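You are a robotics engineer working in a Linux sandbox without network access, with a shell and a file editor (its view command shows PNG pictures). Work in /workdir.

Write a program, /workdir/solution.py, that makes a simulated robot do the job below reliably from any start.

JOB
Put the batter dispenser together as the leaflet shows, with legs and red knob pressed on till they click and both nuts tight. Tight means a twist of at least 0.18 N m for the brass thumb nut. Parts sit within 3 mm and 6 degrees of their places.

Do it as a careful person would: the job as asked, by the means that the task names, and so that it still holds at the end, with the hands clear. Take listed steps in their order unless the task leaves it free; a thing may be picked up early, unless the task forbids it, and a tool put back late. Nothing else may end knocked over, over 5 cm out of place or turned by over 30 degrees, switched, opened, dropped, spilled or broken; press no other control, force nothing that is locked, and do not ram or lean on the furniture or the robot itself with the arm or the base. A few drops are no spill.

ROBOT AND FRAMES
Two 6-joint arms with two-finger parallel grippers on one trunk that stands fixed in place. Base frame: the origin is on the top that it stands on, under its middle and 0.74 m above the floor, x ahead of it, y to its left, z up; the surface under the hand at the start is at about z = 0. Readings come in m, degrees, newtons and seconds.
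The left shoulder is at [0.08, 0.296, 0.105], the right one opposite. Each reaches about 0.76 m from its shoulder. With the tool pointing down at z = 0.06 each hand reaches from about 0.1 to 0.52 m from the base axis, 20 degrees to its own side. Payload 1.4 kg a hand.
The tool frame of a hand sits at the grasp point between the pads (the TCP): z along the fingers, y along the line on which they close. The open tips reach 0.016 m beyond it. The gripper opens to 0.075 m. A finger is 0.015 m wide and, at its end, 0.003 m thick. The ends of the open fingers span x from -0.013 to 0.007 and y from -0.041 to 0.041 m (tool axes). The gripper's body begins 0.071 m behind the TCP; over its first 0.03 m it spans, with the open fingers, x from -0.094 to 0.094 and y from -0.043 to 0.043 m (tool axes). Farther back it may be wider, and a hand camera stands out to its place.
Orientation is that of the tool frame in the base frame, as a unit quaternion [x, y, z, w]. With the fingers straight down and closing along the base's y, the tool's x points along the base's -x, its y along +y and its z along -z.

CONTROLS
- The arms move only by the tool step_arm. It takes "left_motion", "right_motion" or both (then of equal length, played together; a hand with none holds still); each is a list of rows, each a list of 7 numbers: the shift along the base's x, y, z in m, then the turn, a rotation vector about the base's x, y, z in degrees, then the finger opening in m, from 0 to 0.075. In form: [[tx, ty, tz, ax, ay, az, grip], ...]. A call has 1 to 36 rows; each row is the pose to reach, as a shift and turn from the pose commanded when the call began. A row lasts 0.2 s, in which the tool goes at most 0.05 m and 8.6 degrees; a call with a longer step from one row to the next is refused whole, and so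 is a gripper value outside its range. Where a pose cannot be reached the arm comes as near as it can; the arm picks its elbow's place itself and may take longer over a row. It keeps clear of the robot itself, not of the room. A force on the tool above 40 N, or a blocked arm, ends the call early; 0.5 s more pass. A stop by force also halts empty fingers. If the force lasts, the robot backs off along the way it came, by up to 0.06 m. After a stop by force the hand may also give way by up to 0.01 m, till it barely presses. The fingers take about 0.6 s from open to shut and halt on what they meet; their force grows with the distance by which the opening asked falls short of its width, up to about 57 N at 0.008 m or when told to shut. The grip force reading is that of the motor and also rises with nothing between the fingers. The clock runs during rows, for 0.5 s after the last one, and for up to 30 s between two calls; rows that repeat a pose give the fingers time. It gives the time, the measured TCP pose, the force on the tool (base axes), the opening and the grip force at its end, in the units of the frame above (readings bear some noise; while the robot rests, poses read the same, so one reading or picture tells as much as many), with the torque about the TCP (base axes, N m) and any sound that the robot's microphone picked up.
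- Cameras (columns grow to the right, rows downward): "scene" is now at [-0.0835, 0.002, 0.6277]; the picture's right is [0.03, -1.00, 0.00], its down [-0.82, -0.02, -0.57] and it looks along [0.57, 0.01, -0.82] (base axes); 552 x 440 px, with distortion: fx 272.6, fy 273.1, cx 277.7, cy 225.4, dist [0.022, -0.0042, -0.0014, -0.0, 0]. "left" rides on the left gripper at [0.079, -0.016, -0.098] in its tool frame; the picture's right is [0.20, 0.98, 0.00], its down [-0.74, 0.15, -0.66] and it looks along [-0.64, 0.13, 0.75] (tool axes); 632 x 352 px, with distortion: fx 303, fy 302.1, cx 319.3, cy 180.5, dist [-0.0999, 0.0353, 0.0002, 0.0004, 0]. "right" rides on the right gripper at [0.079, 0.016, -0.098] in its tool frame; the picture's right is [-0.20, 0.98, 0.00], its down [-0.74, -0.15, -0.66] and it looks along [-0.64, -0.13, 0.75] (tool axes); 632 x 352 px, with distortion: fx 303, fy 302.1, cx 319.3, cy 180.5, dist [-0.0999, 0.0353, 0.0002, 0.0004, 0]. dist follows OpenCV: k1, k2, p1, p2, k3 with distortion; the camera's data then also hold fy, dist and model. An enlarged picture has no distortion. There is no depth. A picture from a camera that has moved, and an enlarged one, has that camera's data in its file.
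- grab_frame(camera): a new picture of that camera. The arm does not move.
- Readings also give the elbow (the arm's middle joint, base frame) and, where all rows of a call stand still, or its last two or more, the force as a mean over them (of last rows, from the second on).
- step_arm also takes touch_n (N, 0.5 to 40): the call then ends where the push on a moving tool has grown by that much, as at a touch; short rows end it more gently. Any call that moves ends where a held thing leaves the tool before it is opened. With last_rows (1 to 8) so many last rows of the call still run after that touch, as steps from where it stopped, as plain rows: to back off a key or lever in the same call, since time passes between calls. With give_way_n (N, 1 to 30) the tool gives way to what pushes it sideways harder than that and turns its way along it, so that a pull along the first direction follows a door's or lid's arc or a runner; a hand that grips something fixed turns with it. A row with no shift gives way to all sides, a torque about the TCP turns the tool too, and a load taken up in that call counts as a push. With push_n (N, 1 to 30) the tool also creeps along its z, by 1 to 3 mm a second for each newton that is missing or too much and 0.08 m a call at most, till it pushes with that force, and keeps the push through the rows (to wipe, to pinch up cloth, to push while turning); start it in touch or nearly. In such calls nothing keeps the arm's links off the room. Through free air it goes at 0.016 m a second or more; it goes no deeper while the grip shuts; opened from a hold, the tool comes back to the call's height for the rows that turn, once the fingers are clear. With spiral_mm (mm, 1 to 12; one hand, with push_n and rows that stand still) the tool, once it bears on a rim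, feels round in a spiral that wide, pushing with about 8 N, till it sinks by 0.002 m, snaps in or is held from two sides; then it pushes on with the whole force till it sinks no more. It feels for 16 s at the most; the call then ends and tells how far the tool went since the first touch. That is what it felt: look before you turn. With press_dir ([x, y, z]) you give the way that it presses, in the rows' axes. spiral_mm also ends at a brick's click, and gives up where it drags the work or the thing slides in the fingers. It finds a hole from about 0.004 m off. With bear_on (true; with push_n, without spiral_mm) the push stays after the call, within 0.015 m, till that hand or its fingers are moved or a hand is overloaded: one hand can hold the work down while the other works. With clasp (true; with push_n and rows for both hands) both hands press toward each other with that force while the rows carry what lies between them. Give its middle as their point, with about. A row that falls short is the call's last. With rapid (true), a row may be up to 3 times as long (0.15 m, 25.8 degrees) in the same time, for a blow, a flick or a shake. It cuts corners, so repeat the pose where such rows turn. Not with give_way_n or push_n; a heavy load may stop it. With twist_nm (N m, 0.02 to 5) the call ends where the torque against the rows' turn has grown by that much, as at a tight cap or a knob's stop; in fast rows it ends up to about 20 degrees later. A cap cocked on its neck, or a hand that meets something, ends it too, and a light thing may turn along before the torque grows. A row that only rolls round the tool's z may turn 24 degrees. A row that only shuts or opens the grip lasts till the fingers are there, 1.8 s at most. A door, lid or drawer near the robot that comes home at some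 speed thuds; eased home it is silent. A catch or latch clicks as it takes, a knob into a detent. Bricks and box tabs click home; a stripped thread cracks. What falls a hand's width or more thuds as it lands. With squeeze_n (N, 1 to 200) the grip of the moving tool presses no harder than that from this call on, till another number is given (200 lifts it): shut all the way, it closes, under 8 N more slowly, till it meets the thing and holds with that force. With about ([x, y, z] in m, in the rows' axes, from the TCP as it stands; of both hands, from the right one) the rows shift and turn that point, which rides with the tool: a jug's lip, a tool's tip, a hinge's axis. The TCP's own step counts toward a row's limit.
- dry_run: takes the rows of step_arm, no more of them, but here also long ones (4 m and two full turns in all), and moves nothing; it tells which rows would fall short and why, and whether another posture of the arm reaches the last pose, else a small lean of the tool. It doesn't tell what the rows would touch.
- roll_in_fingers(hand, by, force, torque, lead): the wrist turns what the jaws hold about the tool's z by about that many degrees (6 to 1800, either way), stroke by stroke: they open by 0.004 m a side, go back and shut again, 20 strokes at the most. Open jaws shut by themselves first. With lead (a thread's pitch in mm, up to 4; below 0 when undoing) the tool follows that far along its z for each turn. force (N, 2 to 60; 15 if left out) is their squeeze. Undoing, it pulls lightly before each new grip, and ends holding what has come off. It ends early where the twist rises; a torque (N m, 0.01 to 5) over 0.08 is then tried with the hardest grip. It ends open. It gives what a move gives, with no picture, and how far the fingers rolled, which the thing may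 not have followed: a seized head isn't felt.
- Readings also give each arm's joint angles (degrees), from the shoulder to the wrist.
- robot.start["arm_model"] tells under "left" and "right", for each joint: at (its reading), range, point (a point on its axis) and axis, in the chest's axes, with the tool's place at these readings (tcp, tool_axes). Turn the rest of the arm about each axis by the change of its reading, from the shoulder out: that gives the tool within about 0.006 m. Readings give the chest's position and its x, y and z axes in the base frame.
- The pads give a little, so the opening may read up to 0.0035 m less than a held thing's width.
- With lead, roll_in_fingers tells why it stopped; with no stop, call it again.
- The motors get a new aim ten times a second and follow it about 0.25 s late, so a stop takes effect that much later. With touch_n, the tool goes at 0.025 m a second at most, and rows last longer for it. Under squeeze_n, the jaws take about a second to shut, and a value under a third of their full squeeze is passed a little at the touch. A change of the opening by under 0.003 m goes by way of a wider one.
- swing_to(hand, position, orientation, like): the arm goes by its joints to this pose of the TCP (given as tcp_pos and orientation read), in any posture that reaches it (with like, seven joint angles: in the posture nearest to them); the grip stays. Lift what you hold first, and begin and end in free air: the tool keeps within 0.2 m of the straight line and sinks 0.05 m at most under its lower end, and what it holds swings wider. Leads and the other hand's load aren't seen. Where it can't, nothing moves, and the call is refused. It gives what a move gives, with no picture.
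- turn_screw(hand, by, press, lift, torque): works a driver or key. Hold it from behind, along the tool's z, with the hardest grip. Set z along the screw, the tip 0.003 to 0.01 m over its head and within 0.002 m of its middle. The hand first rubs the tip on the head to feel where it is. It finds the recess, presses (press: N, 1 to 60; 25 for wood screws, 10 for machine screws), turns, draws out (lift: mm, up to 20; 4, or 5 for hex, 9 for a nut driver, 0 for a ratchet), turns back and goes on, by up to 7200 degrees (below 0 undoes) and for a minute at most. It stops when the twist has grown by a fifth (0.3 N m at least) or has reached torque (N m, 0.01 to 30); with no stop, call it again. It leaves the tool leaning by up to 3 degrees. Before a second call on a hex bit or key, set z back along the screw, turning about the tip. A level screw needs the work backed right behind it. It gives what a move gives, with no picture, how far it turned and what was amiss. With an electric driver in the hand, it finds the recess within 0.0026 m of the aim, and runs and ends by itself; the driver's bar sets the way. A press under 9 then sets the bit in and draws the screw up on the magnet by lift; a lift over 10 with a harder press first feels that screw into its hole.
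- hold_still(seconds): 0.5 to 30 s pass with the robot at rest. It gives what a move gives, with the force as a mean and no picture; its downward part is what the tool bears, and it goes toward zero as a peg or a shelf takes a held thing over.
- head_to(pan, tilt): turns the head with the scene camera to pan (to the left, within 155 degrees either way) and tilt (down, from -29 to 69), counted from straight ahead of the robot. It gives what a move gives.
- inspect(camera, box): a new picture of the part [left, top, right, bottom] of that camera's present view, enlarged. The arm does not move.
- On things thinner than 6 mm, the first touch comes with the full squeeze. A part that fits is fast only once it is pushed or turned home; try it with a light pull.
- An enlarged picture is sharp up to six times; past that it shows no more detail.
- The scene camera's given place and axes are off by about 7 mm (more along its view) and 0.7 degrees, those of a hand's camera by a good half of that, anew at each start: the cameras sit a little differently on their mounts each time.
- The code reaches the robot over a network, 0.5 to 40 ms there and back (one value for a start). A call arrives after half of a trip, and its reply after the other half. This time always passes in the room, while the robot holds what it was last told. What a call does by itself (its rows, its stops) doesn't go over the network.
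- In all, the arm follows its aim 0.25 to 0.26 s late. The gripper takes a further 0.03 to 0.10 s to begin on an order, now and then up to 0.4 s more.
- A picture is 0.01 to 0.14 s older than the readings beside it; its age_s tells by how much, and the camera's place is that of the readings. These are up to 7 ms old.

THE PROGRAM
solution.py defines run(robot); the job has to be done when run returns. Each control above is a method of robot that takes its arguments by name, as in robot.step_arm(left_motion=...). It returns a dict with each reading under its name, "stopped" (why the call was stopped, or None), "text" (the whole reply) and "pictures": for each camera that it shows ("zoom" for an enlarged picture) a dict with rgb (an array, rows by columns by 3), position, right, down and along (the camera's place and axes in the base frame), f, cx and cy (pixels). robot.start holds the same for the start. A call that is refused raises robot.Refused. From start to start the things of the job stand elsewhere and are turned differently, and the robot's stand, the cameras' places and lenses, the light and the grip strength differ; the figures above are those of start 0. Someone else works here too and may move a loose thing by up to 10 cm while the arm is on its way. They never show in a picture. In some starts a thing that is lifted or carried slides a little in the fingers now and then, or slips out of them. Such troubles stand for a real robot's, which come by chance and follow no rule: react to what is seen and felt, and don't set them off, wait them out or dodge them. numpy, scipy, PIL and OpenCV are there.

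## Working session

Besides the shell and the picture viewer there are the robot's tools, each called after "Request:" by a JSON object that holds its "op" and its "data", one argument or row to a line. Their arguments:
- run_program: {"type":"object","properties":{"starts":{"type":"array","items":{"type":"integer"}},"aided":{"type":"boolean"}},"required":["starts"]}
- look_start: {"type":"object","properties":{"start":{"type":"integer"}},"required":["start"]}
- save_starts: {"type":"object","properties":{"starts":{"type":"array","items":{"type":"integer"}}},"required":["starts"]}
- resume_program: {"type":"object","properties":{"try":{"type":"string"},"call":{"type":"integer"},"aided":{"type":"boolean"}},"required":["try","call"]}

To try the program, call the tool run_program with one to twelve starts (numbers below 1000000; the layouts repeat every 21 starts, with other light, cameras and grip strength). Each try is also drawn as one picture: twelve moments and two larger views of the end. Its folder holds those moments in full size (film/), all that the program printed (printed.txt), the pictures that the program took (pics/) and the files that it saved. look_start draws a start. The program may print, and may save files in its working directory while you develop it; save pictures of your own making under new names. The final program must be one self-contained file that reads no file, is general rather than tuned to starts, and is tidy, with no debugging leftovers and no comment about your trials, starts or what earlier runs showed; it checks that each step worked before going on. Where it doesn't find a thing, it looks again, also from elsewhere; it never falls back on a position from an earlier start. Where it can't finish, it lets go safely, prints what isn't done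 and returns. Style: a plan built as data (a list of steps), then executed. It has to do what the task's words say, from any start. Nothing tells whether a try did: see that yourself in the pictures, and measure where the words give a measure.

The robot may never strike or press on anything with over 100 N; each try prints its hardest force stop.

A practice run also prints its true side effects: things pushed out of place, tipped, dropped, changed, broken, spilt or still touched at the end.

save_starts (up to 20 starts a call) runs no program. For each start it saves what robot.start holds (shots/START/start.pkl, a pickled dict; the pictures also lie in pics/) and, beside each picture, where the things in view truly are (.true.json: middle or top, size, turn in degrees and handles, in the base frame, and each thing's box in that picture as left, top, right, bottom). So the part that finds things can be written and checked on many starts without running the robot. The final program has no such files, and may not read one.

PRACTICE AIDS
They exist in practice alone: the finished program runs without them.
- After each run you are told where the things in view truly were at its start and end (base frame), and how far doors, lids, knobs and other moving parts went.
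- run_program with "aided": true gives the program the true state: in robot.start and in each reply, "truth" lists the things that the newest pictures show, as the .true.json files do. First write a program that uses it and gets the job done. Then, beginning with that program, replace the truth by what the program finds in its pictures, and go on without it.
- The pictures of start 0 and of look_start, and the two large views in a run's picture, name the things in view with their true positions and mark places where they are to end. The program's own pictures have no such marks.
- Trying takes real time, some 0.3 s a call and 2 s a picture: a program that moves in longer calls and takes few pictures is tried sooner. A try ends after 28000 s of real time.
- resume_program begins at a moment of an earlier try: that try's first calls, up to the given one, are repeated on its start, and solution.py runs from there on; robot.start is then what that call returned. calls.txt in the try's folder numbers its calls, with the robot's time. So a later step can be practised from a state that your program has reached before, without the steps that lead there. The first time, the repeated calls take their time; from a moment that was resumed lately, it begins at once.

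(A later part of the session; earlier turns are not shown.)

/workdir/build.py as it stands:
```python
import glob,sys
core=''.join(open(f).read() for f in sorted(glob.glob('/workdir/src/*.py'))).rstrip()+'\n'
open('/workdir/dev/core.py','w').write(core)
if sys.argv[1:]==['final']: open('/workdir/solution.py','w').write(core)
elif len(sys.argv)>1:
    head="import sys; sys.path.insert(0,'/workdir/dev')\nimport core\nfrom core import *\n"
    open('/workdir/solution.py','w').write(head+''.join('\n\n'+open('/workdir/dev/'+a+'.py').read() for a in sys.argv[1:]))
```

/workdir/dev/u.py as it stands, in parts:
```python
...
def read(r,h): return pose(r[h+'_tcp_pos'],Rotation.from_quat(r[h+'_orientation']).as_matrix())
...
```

```bash
cd /workdir && cat src/80_skills.py src/90_plan.py
```

```text
# ---------------------------------------------------------------- taking and leaving parts

ROUND_PARTS = ("cup", "leg", "plunger", "nut", "knob")
VIEW_WIDTH = {"cup": 0.09, "leg": 0.2, "ring": 0.16, "funnel": 0.2, "plunger": 0.2, "bar": 0.13, "nut": 0.05,
              "knob": 0.05}


def spot(table, arm, thing, point, mm):
    """Finds a thing with the hand's camera, some `mm` from where it is thought to be."""
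    view = arm.look(point, VIEW_WIDTH[thing.kind] + 4 * mm * MM)
    group = [thing] if thing.fitted else table.group(thing)
    solids = [s.moved(inv(thing.T)) for t in group for s in t.solids()]
    turn = 0.1 if len(group) == 1 and thing.kind in ROUND_PARTS else mm / 2
    cover = doubt((mm, mm, 0.6 * mm), (0.5, 0.5, turn))
    sight = view.locate(solids, [thing.T], cover, 3 * mm * MM, table.blockers(arm, group), 5)
    if sight.score > FAINT:
        level = thing.T if thing.fitted else shifted(thing.T, between(thing.T, sight.T) * [1, 1, 0, 0, 0, 1])
        arm.local, move = level @ inv(sight.T) @ arm.local, level @ inv(thing.T)
        for t in group:
            t.T = move @ t.T
    return sight.score > FAINT


def holds(arm, kind):
    width = arm.value("gripper_width")
    return abs(width - HANDLING[kind].width) < 0.004 and width > 0.0012


def backed(T, distance):
    return T @ pose(-distance * UP)


def hover(table, arm, thing, grasp):
    """Takes the open hand to where it has a grasp straight ahead."""
    arm.opening, far = HANDLING[thing.kind].opening, 0.045
    while far < 0.13:
        q = arm.solve(backed(thing.T @ grasp, far + 0.015))
        if slack(q) < 5 or table.clearance(arm, [q], arm.opening, [thing])[0][0] < 0.012:
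            break
        far += 0.015
    table.reach(arm, backed(thing.T @ grasp, far))


def close_in(table, arm, thing, grasp):
    """Brings the open fingers round a thing by sight."""
    for mm, backs in ((7, (0.04,)), (4, (0.02, 0.008)), (2, (0.003, 0)), (1.5, ())):
        if not spot(table, arm, thing, (thing.T @ grasp)[:3, 3], mm) and backs:
            raise table.miss(thing)
        for back in backs:
            arm.shift(backed(thing.T @ grasp, back))
    arm.settle(thing.T @ grasp, 1.2 * MM)


def take(table, arm, thing, grasp):
    """Grips a thing and lifts it."""
    handling = HANDLING[thing.kind]
    arm.jaws(0.0)
    if not holds(arm, thing.kind):
        arm.jaws(handling.opening)
        arm.shift(arm.tool() @ BACK_OFF)
        raise table.miss(thing)
    off = untwist(inv(arm.tool()) @ thing.T @ grasp)
    arm.held, arm.grip = thing, twist(off * [1, 0, 1, 0, 1, 0]) @ inv(grasp)
    arm.shift(raised(arm.tool(), handling.lift + 0.006))


def release(arm):
    thing = arm.held
    thing.T = arm.tool() @ arm.grip
    arm.jaws(HANDLING[thing.kind].opening)
    arm.held = None
    arm.shift(arm.tool() @ BACK_OFF)


def height(arm, goal):
    return (arm.tool() @ arm.grip)[2, 3] - goal[2, 3]


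def line_up(table, arm, goal, entry, look):
    """Brings the held part down until it is about to enter its place, measuring on the way."""
    for clear in ((0.02, 0.012, 0.008), (0.004, 0.002)):
        if height(arm, goal) < entry + 0.012 and clear[-1] > 0.005:
            continue
        if not measure(table, arm, look()):
            raise Setback(f"the {arm.held.kind} is not seen in the hand")
        for gap in clear:
            if height(arm, goal) > entry + gap or gap < 0.01:
                arm.shift(raised(goal, entry + gap) @ inv(arm.grip))
    for _ in range(3):
        off = between(arm.tool() @ arm.grip, goal)
        if norm(off[:2]) > 0.8 * MM:
            arm.shift(raised(goal, height(arm, goal)) @ inv(arm.grip))


def enter(arm, goal, entry):
    """Lowers the held part lightly into the mouth of its place. If it lands on the rim instead, it
    rubs round in growing circles. Tells whether it has dropped in."""
    low = raised(arm.aimed(), entry - 0.006 - height(arm, goal))
    arm.glide(low, 0.1)
    landed = arm.tool()
    for radius in (1.8 * MM, 3 * MM, 4.2 * MM):
        if height(arm, goal) < entry - 0.003:
            break
        circle = [pose(radius * rz(a)[:, 0]) @ low for a in range(0, 391, 30)] + [low] * 2
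        arm.send([chain(arm.side, arm.solve(T))[3] for T in circle])
    found = between(landed, arm.tool())[:3] * [1, 1, 0]
    if norm(found) > MM:
        arm.glide(pose(found) @ low)
    return height(arm, goal) < entry - 0.003


def press(arm, goal, clicks):
    """Lowers the held part home, and presses harder while it has not come there."""
    start, way = arm.aimed(), height(arm, goal)
    for beyond in (0.003, 0.01, 0.018, 0.028, 0.04) if clicks else (0.002, 0.008):
        if not (arm.rig.clicked() if clicks else height(arm, goal) < 0.8 * MM):
            arm.glide(raised(start, -way - beyond), 0.1)
        if beyond > 0.005 and height(arm, goal) > 0.006:
            break
    return arm.rig.clicked() if clicks else height(arm, goal) < 3 * MM


def relax(arm):
    """Takes the push off the tool."""
    arm.glide(arm.tool())


def misplaced(T, goal, margin):
    """Whether a part lies farther from its goal than `margin` times 3 mm or 6 degrees."""
    return norm(between(goal, T)[:3]) > margin * 3 * MM or lean(inv(goal) @ T) > margin * 6


def insert(table, arm, goal, seat, look):
    """Tries once to bring the held part home; tells whether it is there."""
    arm.rig.heard = ""
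    for entry in seat.entries:
        line_up(table, arm, goal, entry, look)
        if not enter(arm, goal, entry):
            return False
    if not press(arm, goal, seat.clicks):
        return False
    relax(arm)
    if not seat.clicks:
        measure(table, arm, look())
    return seat.clicks or height(arm, goal) < 2.5 * MM and not misplaced(arm.held.T, goal, 2)


# ---------------------------------------------------------------- screwing a nut down

TIGHT = 0.3
THREAD = 6.2 * MM
MOST_TURNS = 10


def widest_swing(table, nut):
    """The arm and grasp that can turn a nut farthest in one stroke, and the angle of that stroke."""
    options, grasps = [], HANDLING["nut"].grasps
    for arm in table.rig.arms:
        turns = heading(nut.T[:3, 3] - shoulder(arm.side)) + np.arange(90, -91, -6)
        for grasp, merits in zip(grasps, rate(table, arm, nut, Site(nut.T, 0.004), grasps, turns)):
            for run in np.split(np.arange(len(turns)), np.flatnonzero(merits < 0.3)):
                run = turns[run[merits[run] >= 0.3]]
                if len(run) > 4:
                    options.append((arm, pose(R=rz(run[0])) @ grasp, run[0] - run[-1], tilt_of(grasp)))
    if not options:
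        raise Setback("no room to turn the nut")
    return max(options, key=lambda o: o[2] - 1.5 * abs(o[3] - 42))[:3]


def screw_down(table, arm, nut, grasp, swing):
    """Turns a nut stroke by stroke, the tilted hand swinging round its axis, until two strokes in a
    row meet the twist of a tight nut. The fingers stand open round the nut before and after."""
    axis, drift = arm.aimed() @ inv(grasp), np.zeros(3)

    def stroke(first, last, sink=0.0, **options):
        shares = np.linspace(first, last, 2 + int(20 * abs(last - first)))
        poses = [pose(k * drift - sink * UP) @ axis @ pose(R=rz(-k * swing)) @ grasp for k in shares]
        return arm.follow([arm.solve(T) for T in poses], 0.8 if sink else 1.0, **options)

    def offset():
        between_pads = pose((arm.tool() @ inv(grasp))[:3, 3])
        view = arm.look(between_pads[:3, 3] + 0.006 * UP, 0.06)
        sight = view.locate(SHAPES["nut"], [between_pads], doubt(3, 0.3), 0.01, table.blockers(arm, [nut]))
        if sight.score < FAINT:
            raise Setback("the nut is not between the fingers")
        return sight.T[:3, 3] - between_pads[:3, 3]

    stroke(0, 1)
    drift = offset()
    stroke(1, 0)
    torques, tight = [], 0
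    for _ in range(int(MOST_TURNS * 360 / swing)):
        off = offset()
        axis = pose(0.8 * off) @ axis
        if norm(off) > 1.2 * MM:
            stroke(0, 0)
        arm.jaws(0.0)
        if not holds(arm, "nut"):
            raise Setback("the fingers have missed the nut")
        stopped = stroke(0, 1, 1.5 * MM, twist_nm=TIGHT)
        torques.append(arm.value("ft_torque")[2])
        tight = tight + 1 if stopped or torques[-1] - min(np.median(torques), 0.15) > TIGHT else 0
        share = np.clip(-wrap(heading((inv(axis) @ arm.tool() @ inv(grasp))[:3, 0])) / swing, 0, 1) if stopped else 1
        arm.jaws(HANDLING["nut"].opening)
        if tight == 2:
            return
        stroke(share, 0)
    raise Setback("the nut doesn't get tight")


# ---------------------------------------------------------------- the job

# Where the parts belong, in the base's frame (millimetres, and a turn), and how each is set there:
# the part that it sits on, the heights over its place at which it meets that part and from which it
# is lowered, the parts to aim by, and the width and height of the view that shows them.
PLACES = {
    "base": [(0, 0, 0, 0)], "cup": [(0, 0, 10, 0)], "leg": [(*s, 12, 0) for s in SOCKETS],
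    "ring": [(0, 0, 129.4, 0)], "funnel": [(0, 0, 66, 0)], "plunger": [(0, 0, 70.4, 0)], "bar": [(0, 0, 181, 90)],
    "nut": [(*s, 191 + THREAD / MM, 0) for s in STUDS], "knob": [(0, 0, 208, 0)],
}
Seat = namedtuple("Seat", "on entries drop anchors width lift clicks")
SEATS = {
    "cup": Seat("base", (0.005,), 0.025, ("base",), 0.17, 0.005, False),
    "leg": Seat("base", (0.012,), 0.035, ("base", "cup"), 0.15, 0.022, True),
    "ring": Seat("base", (0.012,), 0.035, ("base", "cup", "leg"), 0.24, -0.018, False),
    "funnel": Seat("ring", (0.015,), 0.085, ("ring",), 0.22, 0.085, False),
    "plunger": Seat("funnel", (0.019,), 0.125, ("funnel",), 0.2, 0.11, False),
    "bar": Seat("funnel", (0.038, 0.023), 0.055, ("funnel", "plunger"), 0.17, 0.018, False),
    "nut": Seat("funnel", (0.0057,), 0.026, ("funnel", "plunger", "bar"), 0.1, -0.002, False),
    "knob": Seat("plunger", (0.01,), 0.03, ("funnel", "plunger", "bar", "nut"), 0.14, 0.0, True),
}
ON_REST = Seat("rest", (0.015,), 0.09, ("rest",), 0.22, 0.085, False)
FREE_SPOTS = list(product(np.arange(0.14, 0.56, 0.05), np.arange(-0.24, 0.25, 0.06)))
GOOD_HOLD = 0.25


def places(kind):
    return [pose(np.array(p[:3]) * MM, rz(p[3])) for p in PLACES[kind]]


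class Job:
    def __init__(self, robot):
        self.rig = Rig(robot)
        self.table = Table(self.rig)
        self.survey = Survey(self.table)

    def get_ready(self):
        for arm in self.rig.arms:
            rise(arm)
        self.survey.update(["base"])
        if self.survey.missing(["base"]):
            raise Setback("can't find the base")
        for arm in self.rig.arms:
            if not arm.records:
                calibrate(self.table, arm)

    def loose(self, kind):
        """The loose parts of a kind, looked for if need be."""
        self.survey.glance()
        if self.survey.missing(["base", kind]):
            self.survey.update(["base", kind])
        found = [t for t in self.table.all(kind, False) if t.sure]
        if not found or self.survey.missing(["base"]):
            raise Setback(f"can't find the {'base' if found else kind}")
        return found

    def goals(self, kind):
        """The places that are still open for a part."""
        table, on = self.table, SEATS[kind].on
        under = table.all(on, True)[0].T @ inv(places(on)[0])
        goals = [pose((under @ T)[:3, 3], rz(heading((under @ T)[:3, 0]))) for T in places(kind)]
        return [g for g in goals if all(norm(g[:3, 3] - t.T[:3, 3]) > 0.03 for t in table.all(kind, True))]

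    @contextmanager
    def foreseeing(self):
        """For the time being, the table holds the dispenser built up to the plunger."""
        table, kinds = self.table, ("leg", "ring", "funnel", "plunger")
        now, base = table.things, table.all("base")[0].T
        table.things = [t for t in now if t.kind not in kinds]
        table.things += [Thing(kind, base @ T, True) for kind in kinds for T in places(kind)]
        yield
        table.things = now

    def hold_for(self, thing, start, goal=None, drop=None):
        sites = [Site(start, HANDLING[thing.kind].lift)]
        if goal is not None:
            sites.append(Site(goal, drop or SEATS[thing.kind].drop))
        return best_hold(self.table, thing, sites, self.rig.arms)

    def fetch(self, thing, hold):
        table, arm = self.table, hold.arm
        grasp = pose(R=rz(hold.turns[0])) @ hold.grasp
        table.park(self.rig.other(arm))
        hover(table, arm, thing, grasp)
        self.survey.glance()
        close_in(table, arm, thing, grasp)
        take(table, arm, thing, grasp)

    def set_in(self, arm, goal, seat):
        """Carries the held part to its goal, sets it in by sight, and measures where it has come to rest."""
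        table, thing = self.table, arm.held
        table.reach(arm, raised(goal, seat.drop) @ inv(arm.grip))
        anchors = [t for kind in seat.anchors for t in table.all(kind, kind != "rest")]
        point, end = goal[:3, 3] + UP * seat.lift, goal @ inv(arm.grip)
        cameras = post_watcher(table, arm, point + 0.006 * UP, [arm.tool(), end, end @ BACK_OFF])

        def look():
            return anchored(table, cameras + [arm, self.rig.head], anchors, point, seat.width)

        for _ in range(4):
            if insert(table, arm, goal, seat, look):
                break
            relax(arm)
            arm.shift(raised(arm.tool(), seat.entries[0] + 0.016 - height(arm, goal)))
        else:
            raise Setback(f"the {thing.kind} doesn't go home")
        release(arm)
        thing.T = goal
        found = find_standing(table, thing, look())
        if found is None and not seat.clicks:
            thing.sure = False
            raise Setback(f"the {thing.kind} has not stayed in its place")
        if not seat.clicks and misplaced(found, goal, 1.5):
            thing.T = found
            raise Setback(f"the {thing.kind} doesn't sit right")
        thing.fitted, thing.T = seat is not ON_REST, found if thing.kind in ("cup", "ring", "funnel") else goal

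    def spots(self, thing):
        """Poses in which a part can be left for a while, the roomiest first."""
        table = self.table
        if thing.kind == "funnel":
            poses = turned(table.all("rest")[0].T, range(0, 360, 15))
        else:
            yaws = (0,) if thing.kind in ROUND_PARTS else (0, 45, 90, 135)
            poses = [pose([x, y, 0], rz(yaw)) for x, y in FREE_SPOTS for yaw in yaws]
        points = np.array([apply(T, skin(thing.kind)) for T in poses])
        room = gaps(np.dstack([points, np.zeros(points.shape[:2])]), table.solids(table.group(thing)) + FEET).min(1)
        room += table.random.uniform(0, 0.01, len(room))
        return [poses[i] for i in np.argsort(-room) if room[i] > 0.025]

    def put_by(self, thing, goal, later=nullcontext):
        """Moves a part to a spot from which it can be taken to its goal; tells whether there is one."""
        table, lift = self.table, HANDLING[thing.kind].lift
        options = []
        with later():
            spots = self.spots(thing)
        for spot in spots[:40]:
            with later():
                second = self.hold_for(thing, spot, goal)
            first = self.hold_for(thing, thing.T, spot, lift) if second.arm else second
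            options.append((min(first.merit, second.merit), first, spot))
            if options[-1][0] > 0.6:
                break
        merit, hold, spot = max(options, key=lambda o: o[0], default=(0, None, None))
        if merit > 0:
            self.fetch(thing, hold)
            self.leave(hold.arm, spot @ pose(R=rz(hold.turns[1] - hold.turns[0])))
        return merit > 0

    def leave(self, arm, spot):
        if arm.held.kind == "funnel":
            return self.set_in(arm, spot, ON_REST)
        thing = arm.held
        self.table.reach(arm, raised(spot, 0.025) @ inv(arm.grip))
        arm.glide(shifted(arm.aimed(), between(arm.tool(), raised(spot, -0.012) @ inv(arm.grip))), 0.1)
        relax(arm)
        release(arm)
        thing.T = pose(thing.T[:3, 3] * [1, 1, 0], rz(heading(thing.T[:3, 0])))

    def make_room(self):
        """Moves small parts that could not be taken up once the dispenser stands beside them."""
        for kind in ("bar", "nut", "knob"):
            for thing in self.loose(kind):
                with self.foreseeing():
                    merit = self.hold_for(thing, thing.T).merit
                if merit < 0.5 and merit < self.hold_for(thing, thing.T).merit - 0.1:
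                    self.put_by(thing, None, self.foreseeing)

    def choose(self, kind):
        """The part, hold and goal for the next part of a kind, the farthest goal first."""
        things = self.loose(kind)
        side = np.sign(things[0].T[1, 3])
        goals = sorted(self.goals(kind), key=lambda g: -norm(g[:3, 3] - shoulder(side)))
        options = [(thing, self.hold_for(thing, thing.T, goal), goal)
                   for goal in goals[:1 if kind == "leg" else 2] for thing in things]
        return max(options, key=lambda o: o[1].merit)

    def fit(self, kind):
        arm = next((arm for arm in self.rig.arms if arm.held), None)
        if arm:
            options = [(rate(self.table, arm, arm.held, Site(goal, SEATS[kind].drop), [inv(arm.grip)], [turn])[0, 0],
                        goal @ pose(R=rz(turn))) for goal in self.goals(kind) for turn in HANDLING[kind].turns]
            merit, goal = max(options, key=lambda o: o[0])
            if merit <= 0:
                raise Setback(f"the {kind} can't be set in as it is held")
            return self.set_in(arm, goal, SEATS[kind])
        thing, hold, goal = self.choose(kind)
        if hold.merit < GOOD_HOLD and kind not in ("leg", "plunger") and self.put_by(thing, goal):
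            thing, hold, goal = self.choose(kind)
        if not hold.arm:
            raise Setback(f"no way to carry the {kind}")
        self.fetch(thing, hold)
        self.set_in(hold.arm, goal @ pose(R=rz(hold.turns[1] - hold.turns[0])), SEATS[kind])

    def tighten(self):
        table, base = self.table, self.table.all("base")[0]
        nut = max(table.all("nut", True), key=lambda t: t.T[2, 3])
        nut.T = pose(nut.T[:3, 3])
        arm, grasp, swing = widest_swing(table, nut)
        table.park(self.rig.other(arm))
        hover(table, arm, nut, grasp)
        close_in(table, arm, nut, grasp)
        try:
            screw_down(table, arm, nut, grasp, swing)
        finally:
            arm.jaws(HANDLING["nut"].opening)
            arm.shift(arm.tool() @ BACK_OFF)
        nut.T[2, 3] = table.all("bar")[0].T[2, 3] + 0.01

    def recover(self):
        for arm in self.rig.arms:
            if arm.held and not holds(arm, arm.held.kind):
                arm.held.sure, arm.held = False, None
        self.survey.update(["base"])

    def finish(self):
        for arm in self.rig.arms:
            self.table.park(arm)


Step = namedtuple("Step", "title action arguments")
PLAN = [
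    Step("find the base and calibrate the arms", Job.get_ready, ()),
    Step("set the cup into its seat", Job.fit, ("cup",)),
    Step("clear the room round the base", Job.make_room, ()),
    *[Step(f"press in leg {n}", Job.fit, ("leg",)) for n in (1, 2, 3)],
    Step("lay the ring on the legs", Job.fit, ("ring",)),
    Step("hang the funnel in the ring", Job.fit, ("funnel",)),
    Step("stand the plunger in the funnel", Job.fit, ("plunger",)),
    Step("lay the bar over plunger and studs", Job.fit, ("bar",)),
    Step("set nut 1 on its stud", Job.fit, ("nut",)),
    Step("tighten nut 1", Job.tighten, ()),
    Step("set nut 2 on its stud", Job.fit, ("nut",)),
    Step("tighten nut 2", Job.tighten, ()),
    Step("press on the knob", Job.fit, ("knob",)),
    Step("take the hands away", Job.finish, ()),
]
ATTEMPTS = 4


def carry_out(job, step):
    """Does a step, looking again and trying anew after a setback; tells whether it got done."""
    for attempt in range(ATTEMPTS):
        try:
            if attempt:
                job.recover()
            step.action(job, *step.arguments)
            return True
        except Setback as setback:
            print(f"{step.title}: {setback}")
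    return False


def run(robot):
    job = Job(robot)
    for done, step in enumerate(PLAN):
        if not carry_out(job, step):
            print("Not done:", "; ".join(step.title for step in PLAN[done:]))
            return
    print("The dispenser is assembled.")
```

```bash
cd /workdir && cat dev/hook.py dev/full.py dev/r.py dev/ed.py tools/ov.py tools/lg.py; nproc; free -g; df -h /workdir | tail -1
```

```text
# ---- development hook
import os, pickle, time
np.set_printoptions(precision=2, suppress=True, linewidth=170)
DEV = dict(calls=0, n=0, rig=None, tag='')
os.makedirs('ov', exist_ok=True)
LOG = open('log.txt', 'w')
def log(*a): print(f"[{DEV['calls']} {DEV['rig'].state['time_s']:.0f}s]", *a, file=LOG, flush=True)
def mm(d): return np.r_[np.asarray(d)[:3] * 1e3, np.asarray(d)[3:]]
def kindof(solids):
    if solids and solids[0].__class__ is Hull and len(solids) > 1 and not any(solids is v for v in SHAPES.values()): return f'grp{len(solids)}'
    for k, v in SHAPES.items():
        if solids is v: return k
    return f'{len(solids)}solids'
_call = Rig.call
def call(self, control, **a):
    DEV['rig'] = self; r = _call(self, control, **a); DEV['calls'] += 1
    if control == 'inspect': DEV['cam'] = a['camera']
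    extra = {k: v for k, v in r.items() if not k.startswith(('left_', 'right_', 'chest', 'head pan')) and k not in ('pictures', 'text', 'truth', 'time_s', 'stopped', 'stops so far') and 'joints allow' not in k and 'it has an f' not in k}
    if extra or r['stopped']: log('   reply', control, r['stopped'], extra)
    return r
Rig.call = call
_locate = View.locate
def snap(view, solids, T, blockers, label):
    DEV['n'] += 1
    im = (255 * (view.rgb[..., ::-1] / 255) ** .75).astype(np.uint8).copy()
    e = view.outline(solids, T, blockers)
    if len(e.point):
        uv, n, _ = view.project(e, T); d, q = view.match(uv, n, e.dark, 2)
        for p, a, b in zip(uv, d, q):
            x, y = int(p[0]), int(p[1]); im[y:y + 2, x:x + 2] = (0, 255, 0) if b > .3 and abs(a) < 1.2 else (0, 0, 255)
    name = f"{DEV['n']:03d} {getattr(view, 'cam', '?')} {kindof(solids)} {label}"
    cv2.putText(im, name, (3, 16), 0, .55, (0, 255, 255), 2); cv2.imwrite(f"ov/{DEV['n']:03d}.jpg", im)
    return name, e
def locate(self, solids, guesses, cover, reach, blockers=(), tries=3):
    s = _locate(self, solids, guesses, cover, reach, blockers, tries)
    name, e = snap(self, solids, s.T, blockers, f'{s.score:.2f}')
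    c = e.point.mean(0) if len(e.point) else np.zeros(3)
    log('   see', name, len(e.point), f1(mm(between(guesses[0] @ pose(c), s.T @ pose(c)))))
    pickle.dump((cv2.imencode('.png', self.rgb)[1], self.T, self.f, self.centre, solids, guesses, cover, reach, blockers, tries, s), open(f"ov/{DEV['n']:03d}.pkl", 'wb')) if DEV.get('keep') else 0
    return s
View.locate = locate
def checkpoint(job, name):
    rig = job.rig; robot, rig.robot = rig.robot, None; pics = rig.state.pop('pictures', None)
    pickle.dump((job, DEV['calls'], DEV['n']), open(f'{name}.pkl', 'wb')); rig.robot = robot; log('checkpoint', name, DEV['calls'])
def restore(robot, path):
    job, DEV['calls'], DEV['n'] = pickle.load(open(path, 'rb')); job.rig.robot = robot; job.rig.state.update(robot.start); DEV['rig'] = job.rig
    return job
def f1(v, n=1): return '(' + ' '.join(f'{x:.{n}f}' for x in v) + ')'
def st(arm):
    g = DEV.get('goal'); d = f1(mm(between(g, arm.tool() @ arm.grip))) if g is not None and arm.held else ''
    return f"{d} F{f1(arm.value('wrist_force'))} M{f1(arm.value('ft_torque'), 2)} a-r{f1(mm(between(arm.read, arm.aim))[:3])} w{arm.value('gripper_width') * 1e3:.1f}"
def wrapfn(name, before=None, after=None, owner=core):
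    f = getattr(owner, name)
    def g(*a, **k):
        b = before(*a, **k) if before else None
        r = f(*a, **k)
        if after: after(r, b, *a, **k)
        return r
    setattr(owner, name, g)
    if owner is core: globals()[name] = g
def setgoal(g): DEV['goal'] = g
wrapfn('send', after=lambda r, b, arm, poses, *a, **k: log('  mv', len(poses), st(arm)) if DEV.get('goal') is not None else 0, owner=Arm)
wrapfn('line_up', before=lambda t, arm, goal, *a: setgoal(goal))
wrapfn('release', before=lambda arm: setgoal(None))
wrapfn('measure', before=lambda t, arm, *a: arm.grip, after=lambda r, b, t, arm, *a: log('measured', r, st(arm).split('F')[0], 'slid', f1(mm(between(b, arm.grip))), 'local', f1(mm(between(inv(arm.local) @ arm.tool(), arm.tool())))))
wrapfn('fetch', before=lambda j, th, h: log('HOLD', th.kind, f'{h.merit:.2f}', h.arm.name, f'{tilt_of(h.grasp):.0f}', h.turns, f1(th.T[:3, 3] * 1e3, 0)),
       after=lambda r, b, j, th, h: log('picked', st(h.arm), 'off', f1(mm(between(inv(pose(R=rz(h.turns[0])) @ h.grasp), h.arm.grip)))), owner=Job)
wrapfn('put_by', before=lambda j, th, *a: log('PUTBY', th.kind), after=lambda r, b, j, th, *a: log('put by', r, f1(th.T[:3, 3] * 1e3, 0)), owner=Job)
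wrapfn('widest_swing', after=lambda r, b, *a: log('SWING', r[0].name, r[2], round(90 - lean(r[1]) + 90)))
wrapfn('miss', before=lambda t, th: log('MISS', th.kind), owner=Table)
wrapfn('follow', after=lambda r, b, arm, *a, **k: log('stroke', r, st(arm)) if 'twist_nm' in k else 0, owner=Arm)
_init = Setback.__init__
def sinit(self, *a): _init(self, *a); log('SETBACK', *a); setgoal(None)
Setback.__init__ = sinit
wrapfn('find_standing', after=lambda r, b, t, th, *a: log('placed', None if r is None else f1(mm(between(th.T, r)))))
wrapfn('enter', after=lambda r, b, arm, g, e: log('entered', r, f'{(height(arm, g) - e) * 1e3:.1f}'))
_look = Camera.look
def look(self, *a):
    v = _look(self, *a); v.cam = self.name; return v
Camera.look = look
def play(job, first=0, last=99):
    DEV['keep'] = 1; DEV['rig'] = job.rig
    for i, step in list(enumerate(PLAN))[first:last]:
        log('STEP', i, step.title); t0 = time.time()
        if not carry_out(job, step): print('FAILED', i); checkpoint(job, 'fail'); return
        checkpoint(job, f's{i}')
    print('DONE')
def resume(robot, path):
    job = restore(robot, '/workdir/runs/' + path + '.pkl')
    for a in job.rig.arms: a.read = a.reading()
    for t in job.table.things: t.__dict__.setdefault('sure', True)
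    return job
def run(robot):
    play(Job(robot))
def run(robot):
    job = resume(robot, '021_start16/s7'); F = job.table.all('funnel')[0]; F.T = F.T @ pose(R=rz(-.7))
    for k in ('bar', 'plunger'): job.table.all(k)[0].T = F.T @ inv(places('funnel')[0]) @ places(k)[0]
    play(job, 10)
def sub(f,a,b,n=1):
    import glob
    f=glob.glob('/workdir/src/'+f+'*')[0] if '/' not in f else '/workdir/'+f
    s=open(f).read(); assert a in s,(f,a); open(f,'w').write(s.replace(a,b,n))
def swap(f,first,last,new):
    """replace from `first` up to (not including) `last`"""
    import glob
    f=glob.glob('/workdir/src/'+f+'*')[0] if '/' not in f else '/workdir/'+f
    s=open(f).read(); i=s.index(first); j=s.index(last,i+1) if last else len(s); open(f,'w').write(s[:i]+new+s[j:])
import sys,glob,cv2,numpy as np
# ov.py RUN cols scale n1 n2-n3 ... -> v/a.png
d=sorted(glob.glob('/workdir/runs/'+sys.argv[1]+'*'))[-1]; cols,sc=int(sys.argv[2]),float(sys.argv[3]); ns=[]
for a in sys.argv[4:]:
    p=a.split('-'); ns+=range(int(p[0]),int(p[-1])+1)
ims=[cv2.imread(f'{d}/ov/{n:03d}.jpg') for n in ns]; ims=[cv2.resize(i,None,fx=sc,fy=sc,interpolation=cv2.INTER_AREA if sc<1 else cv2.INTER_CUBIC) for i in ims if i is not None]
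h=max(i.shape[0] for i in ims); w=max(i.shape[1] for i in ims); M=np.zeros((-(-len(ims)//cols)*h,cols*w,3),np.uint8)
for k,i in enumerate(ims): M[k//cols*h:k//cols*h+i.shape[0],k%cols*w:k%cols*w+i.shape[1]]=i
cv2.imwrite('/workdir/v/a.png',M)
import sys,glob,re
# lg.py RUN [from] [to] [mode] : compact log; mode s = summary (scores inline, only last moves), f = full
d=sorted(glob.glob('/workdir/runs/'+sys.argv[1]+'*'))[-1]; L=open(d+'/log.txt').read().split('\n'); a=sys.argv[2:]+['']*3
i=next((k for k,l in enumerate(L) if a[0] and re.search(a[0],l)),0); j=next((k for k,l in enumerate(L) if k>i and a[1] and re.search(a[1],l)),len(L)); L=[re.sub(' +',' ',l) for l in L[i:j+1]]
if a[2]=='f': print('\n'.join(l[:170] for l in L)); sys.exit()
row=[]
for k,l in enumerate(L):
    m=re.match(r'\[.*?\] see (\d+) (\w)\w* (\w+) ([\d.]+) \d+ \((\S+) (\S+) (\S+)',l)
    if m:
        off=sum(float(x)**2 for x in m.groups()[4:])**.5
        row.append((m[1]+':' if not row else '')+f"{m[2]}{m[4][1:]}/{off:.0f}"); continue
    if ' mv ' in l and k+2<len(L) and ' mv ' in L[k+1] and ' mv ' in L[k+2] and ' mv ' in L[min(k+3,len(L)-1)]: continue
    if ' mv ' in l and k+1<len(L) and ' see ' in L[k+1] and 'placed' not in ' '.join(L[k:k+8]): continue
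    if 'checkpoint' in l: continue
    print((' '.join(row)+' | ' if row else '')+re.sub(r' M\(.*?\)','',l)[:150]); row=[]
if row: print(' '.join(row))
2
               total        used        free      shared  buff/cache   available
Mem:               3           0           3           0           0           3
Swap:              0           0           0
/dev/vda        252G  3.1G   79G   4% /
```

```bash
cd /workdir && python3 build.py hook full && python3 -c "import ast;ast.parse(open('solution.py').read())"
```

```text
(no output)
```

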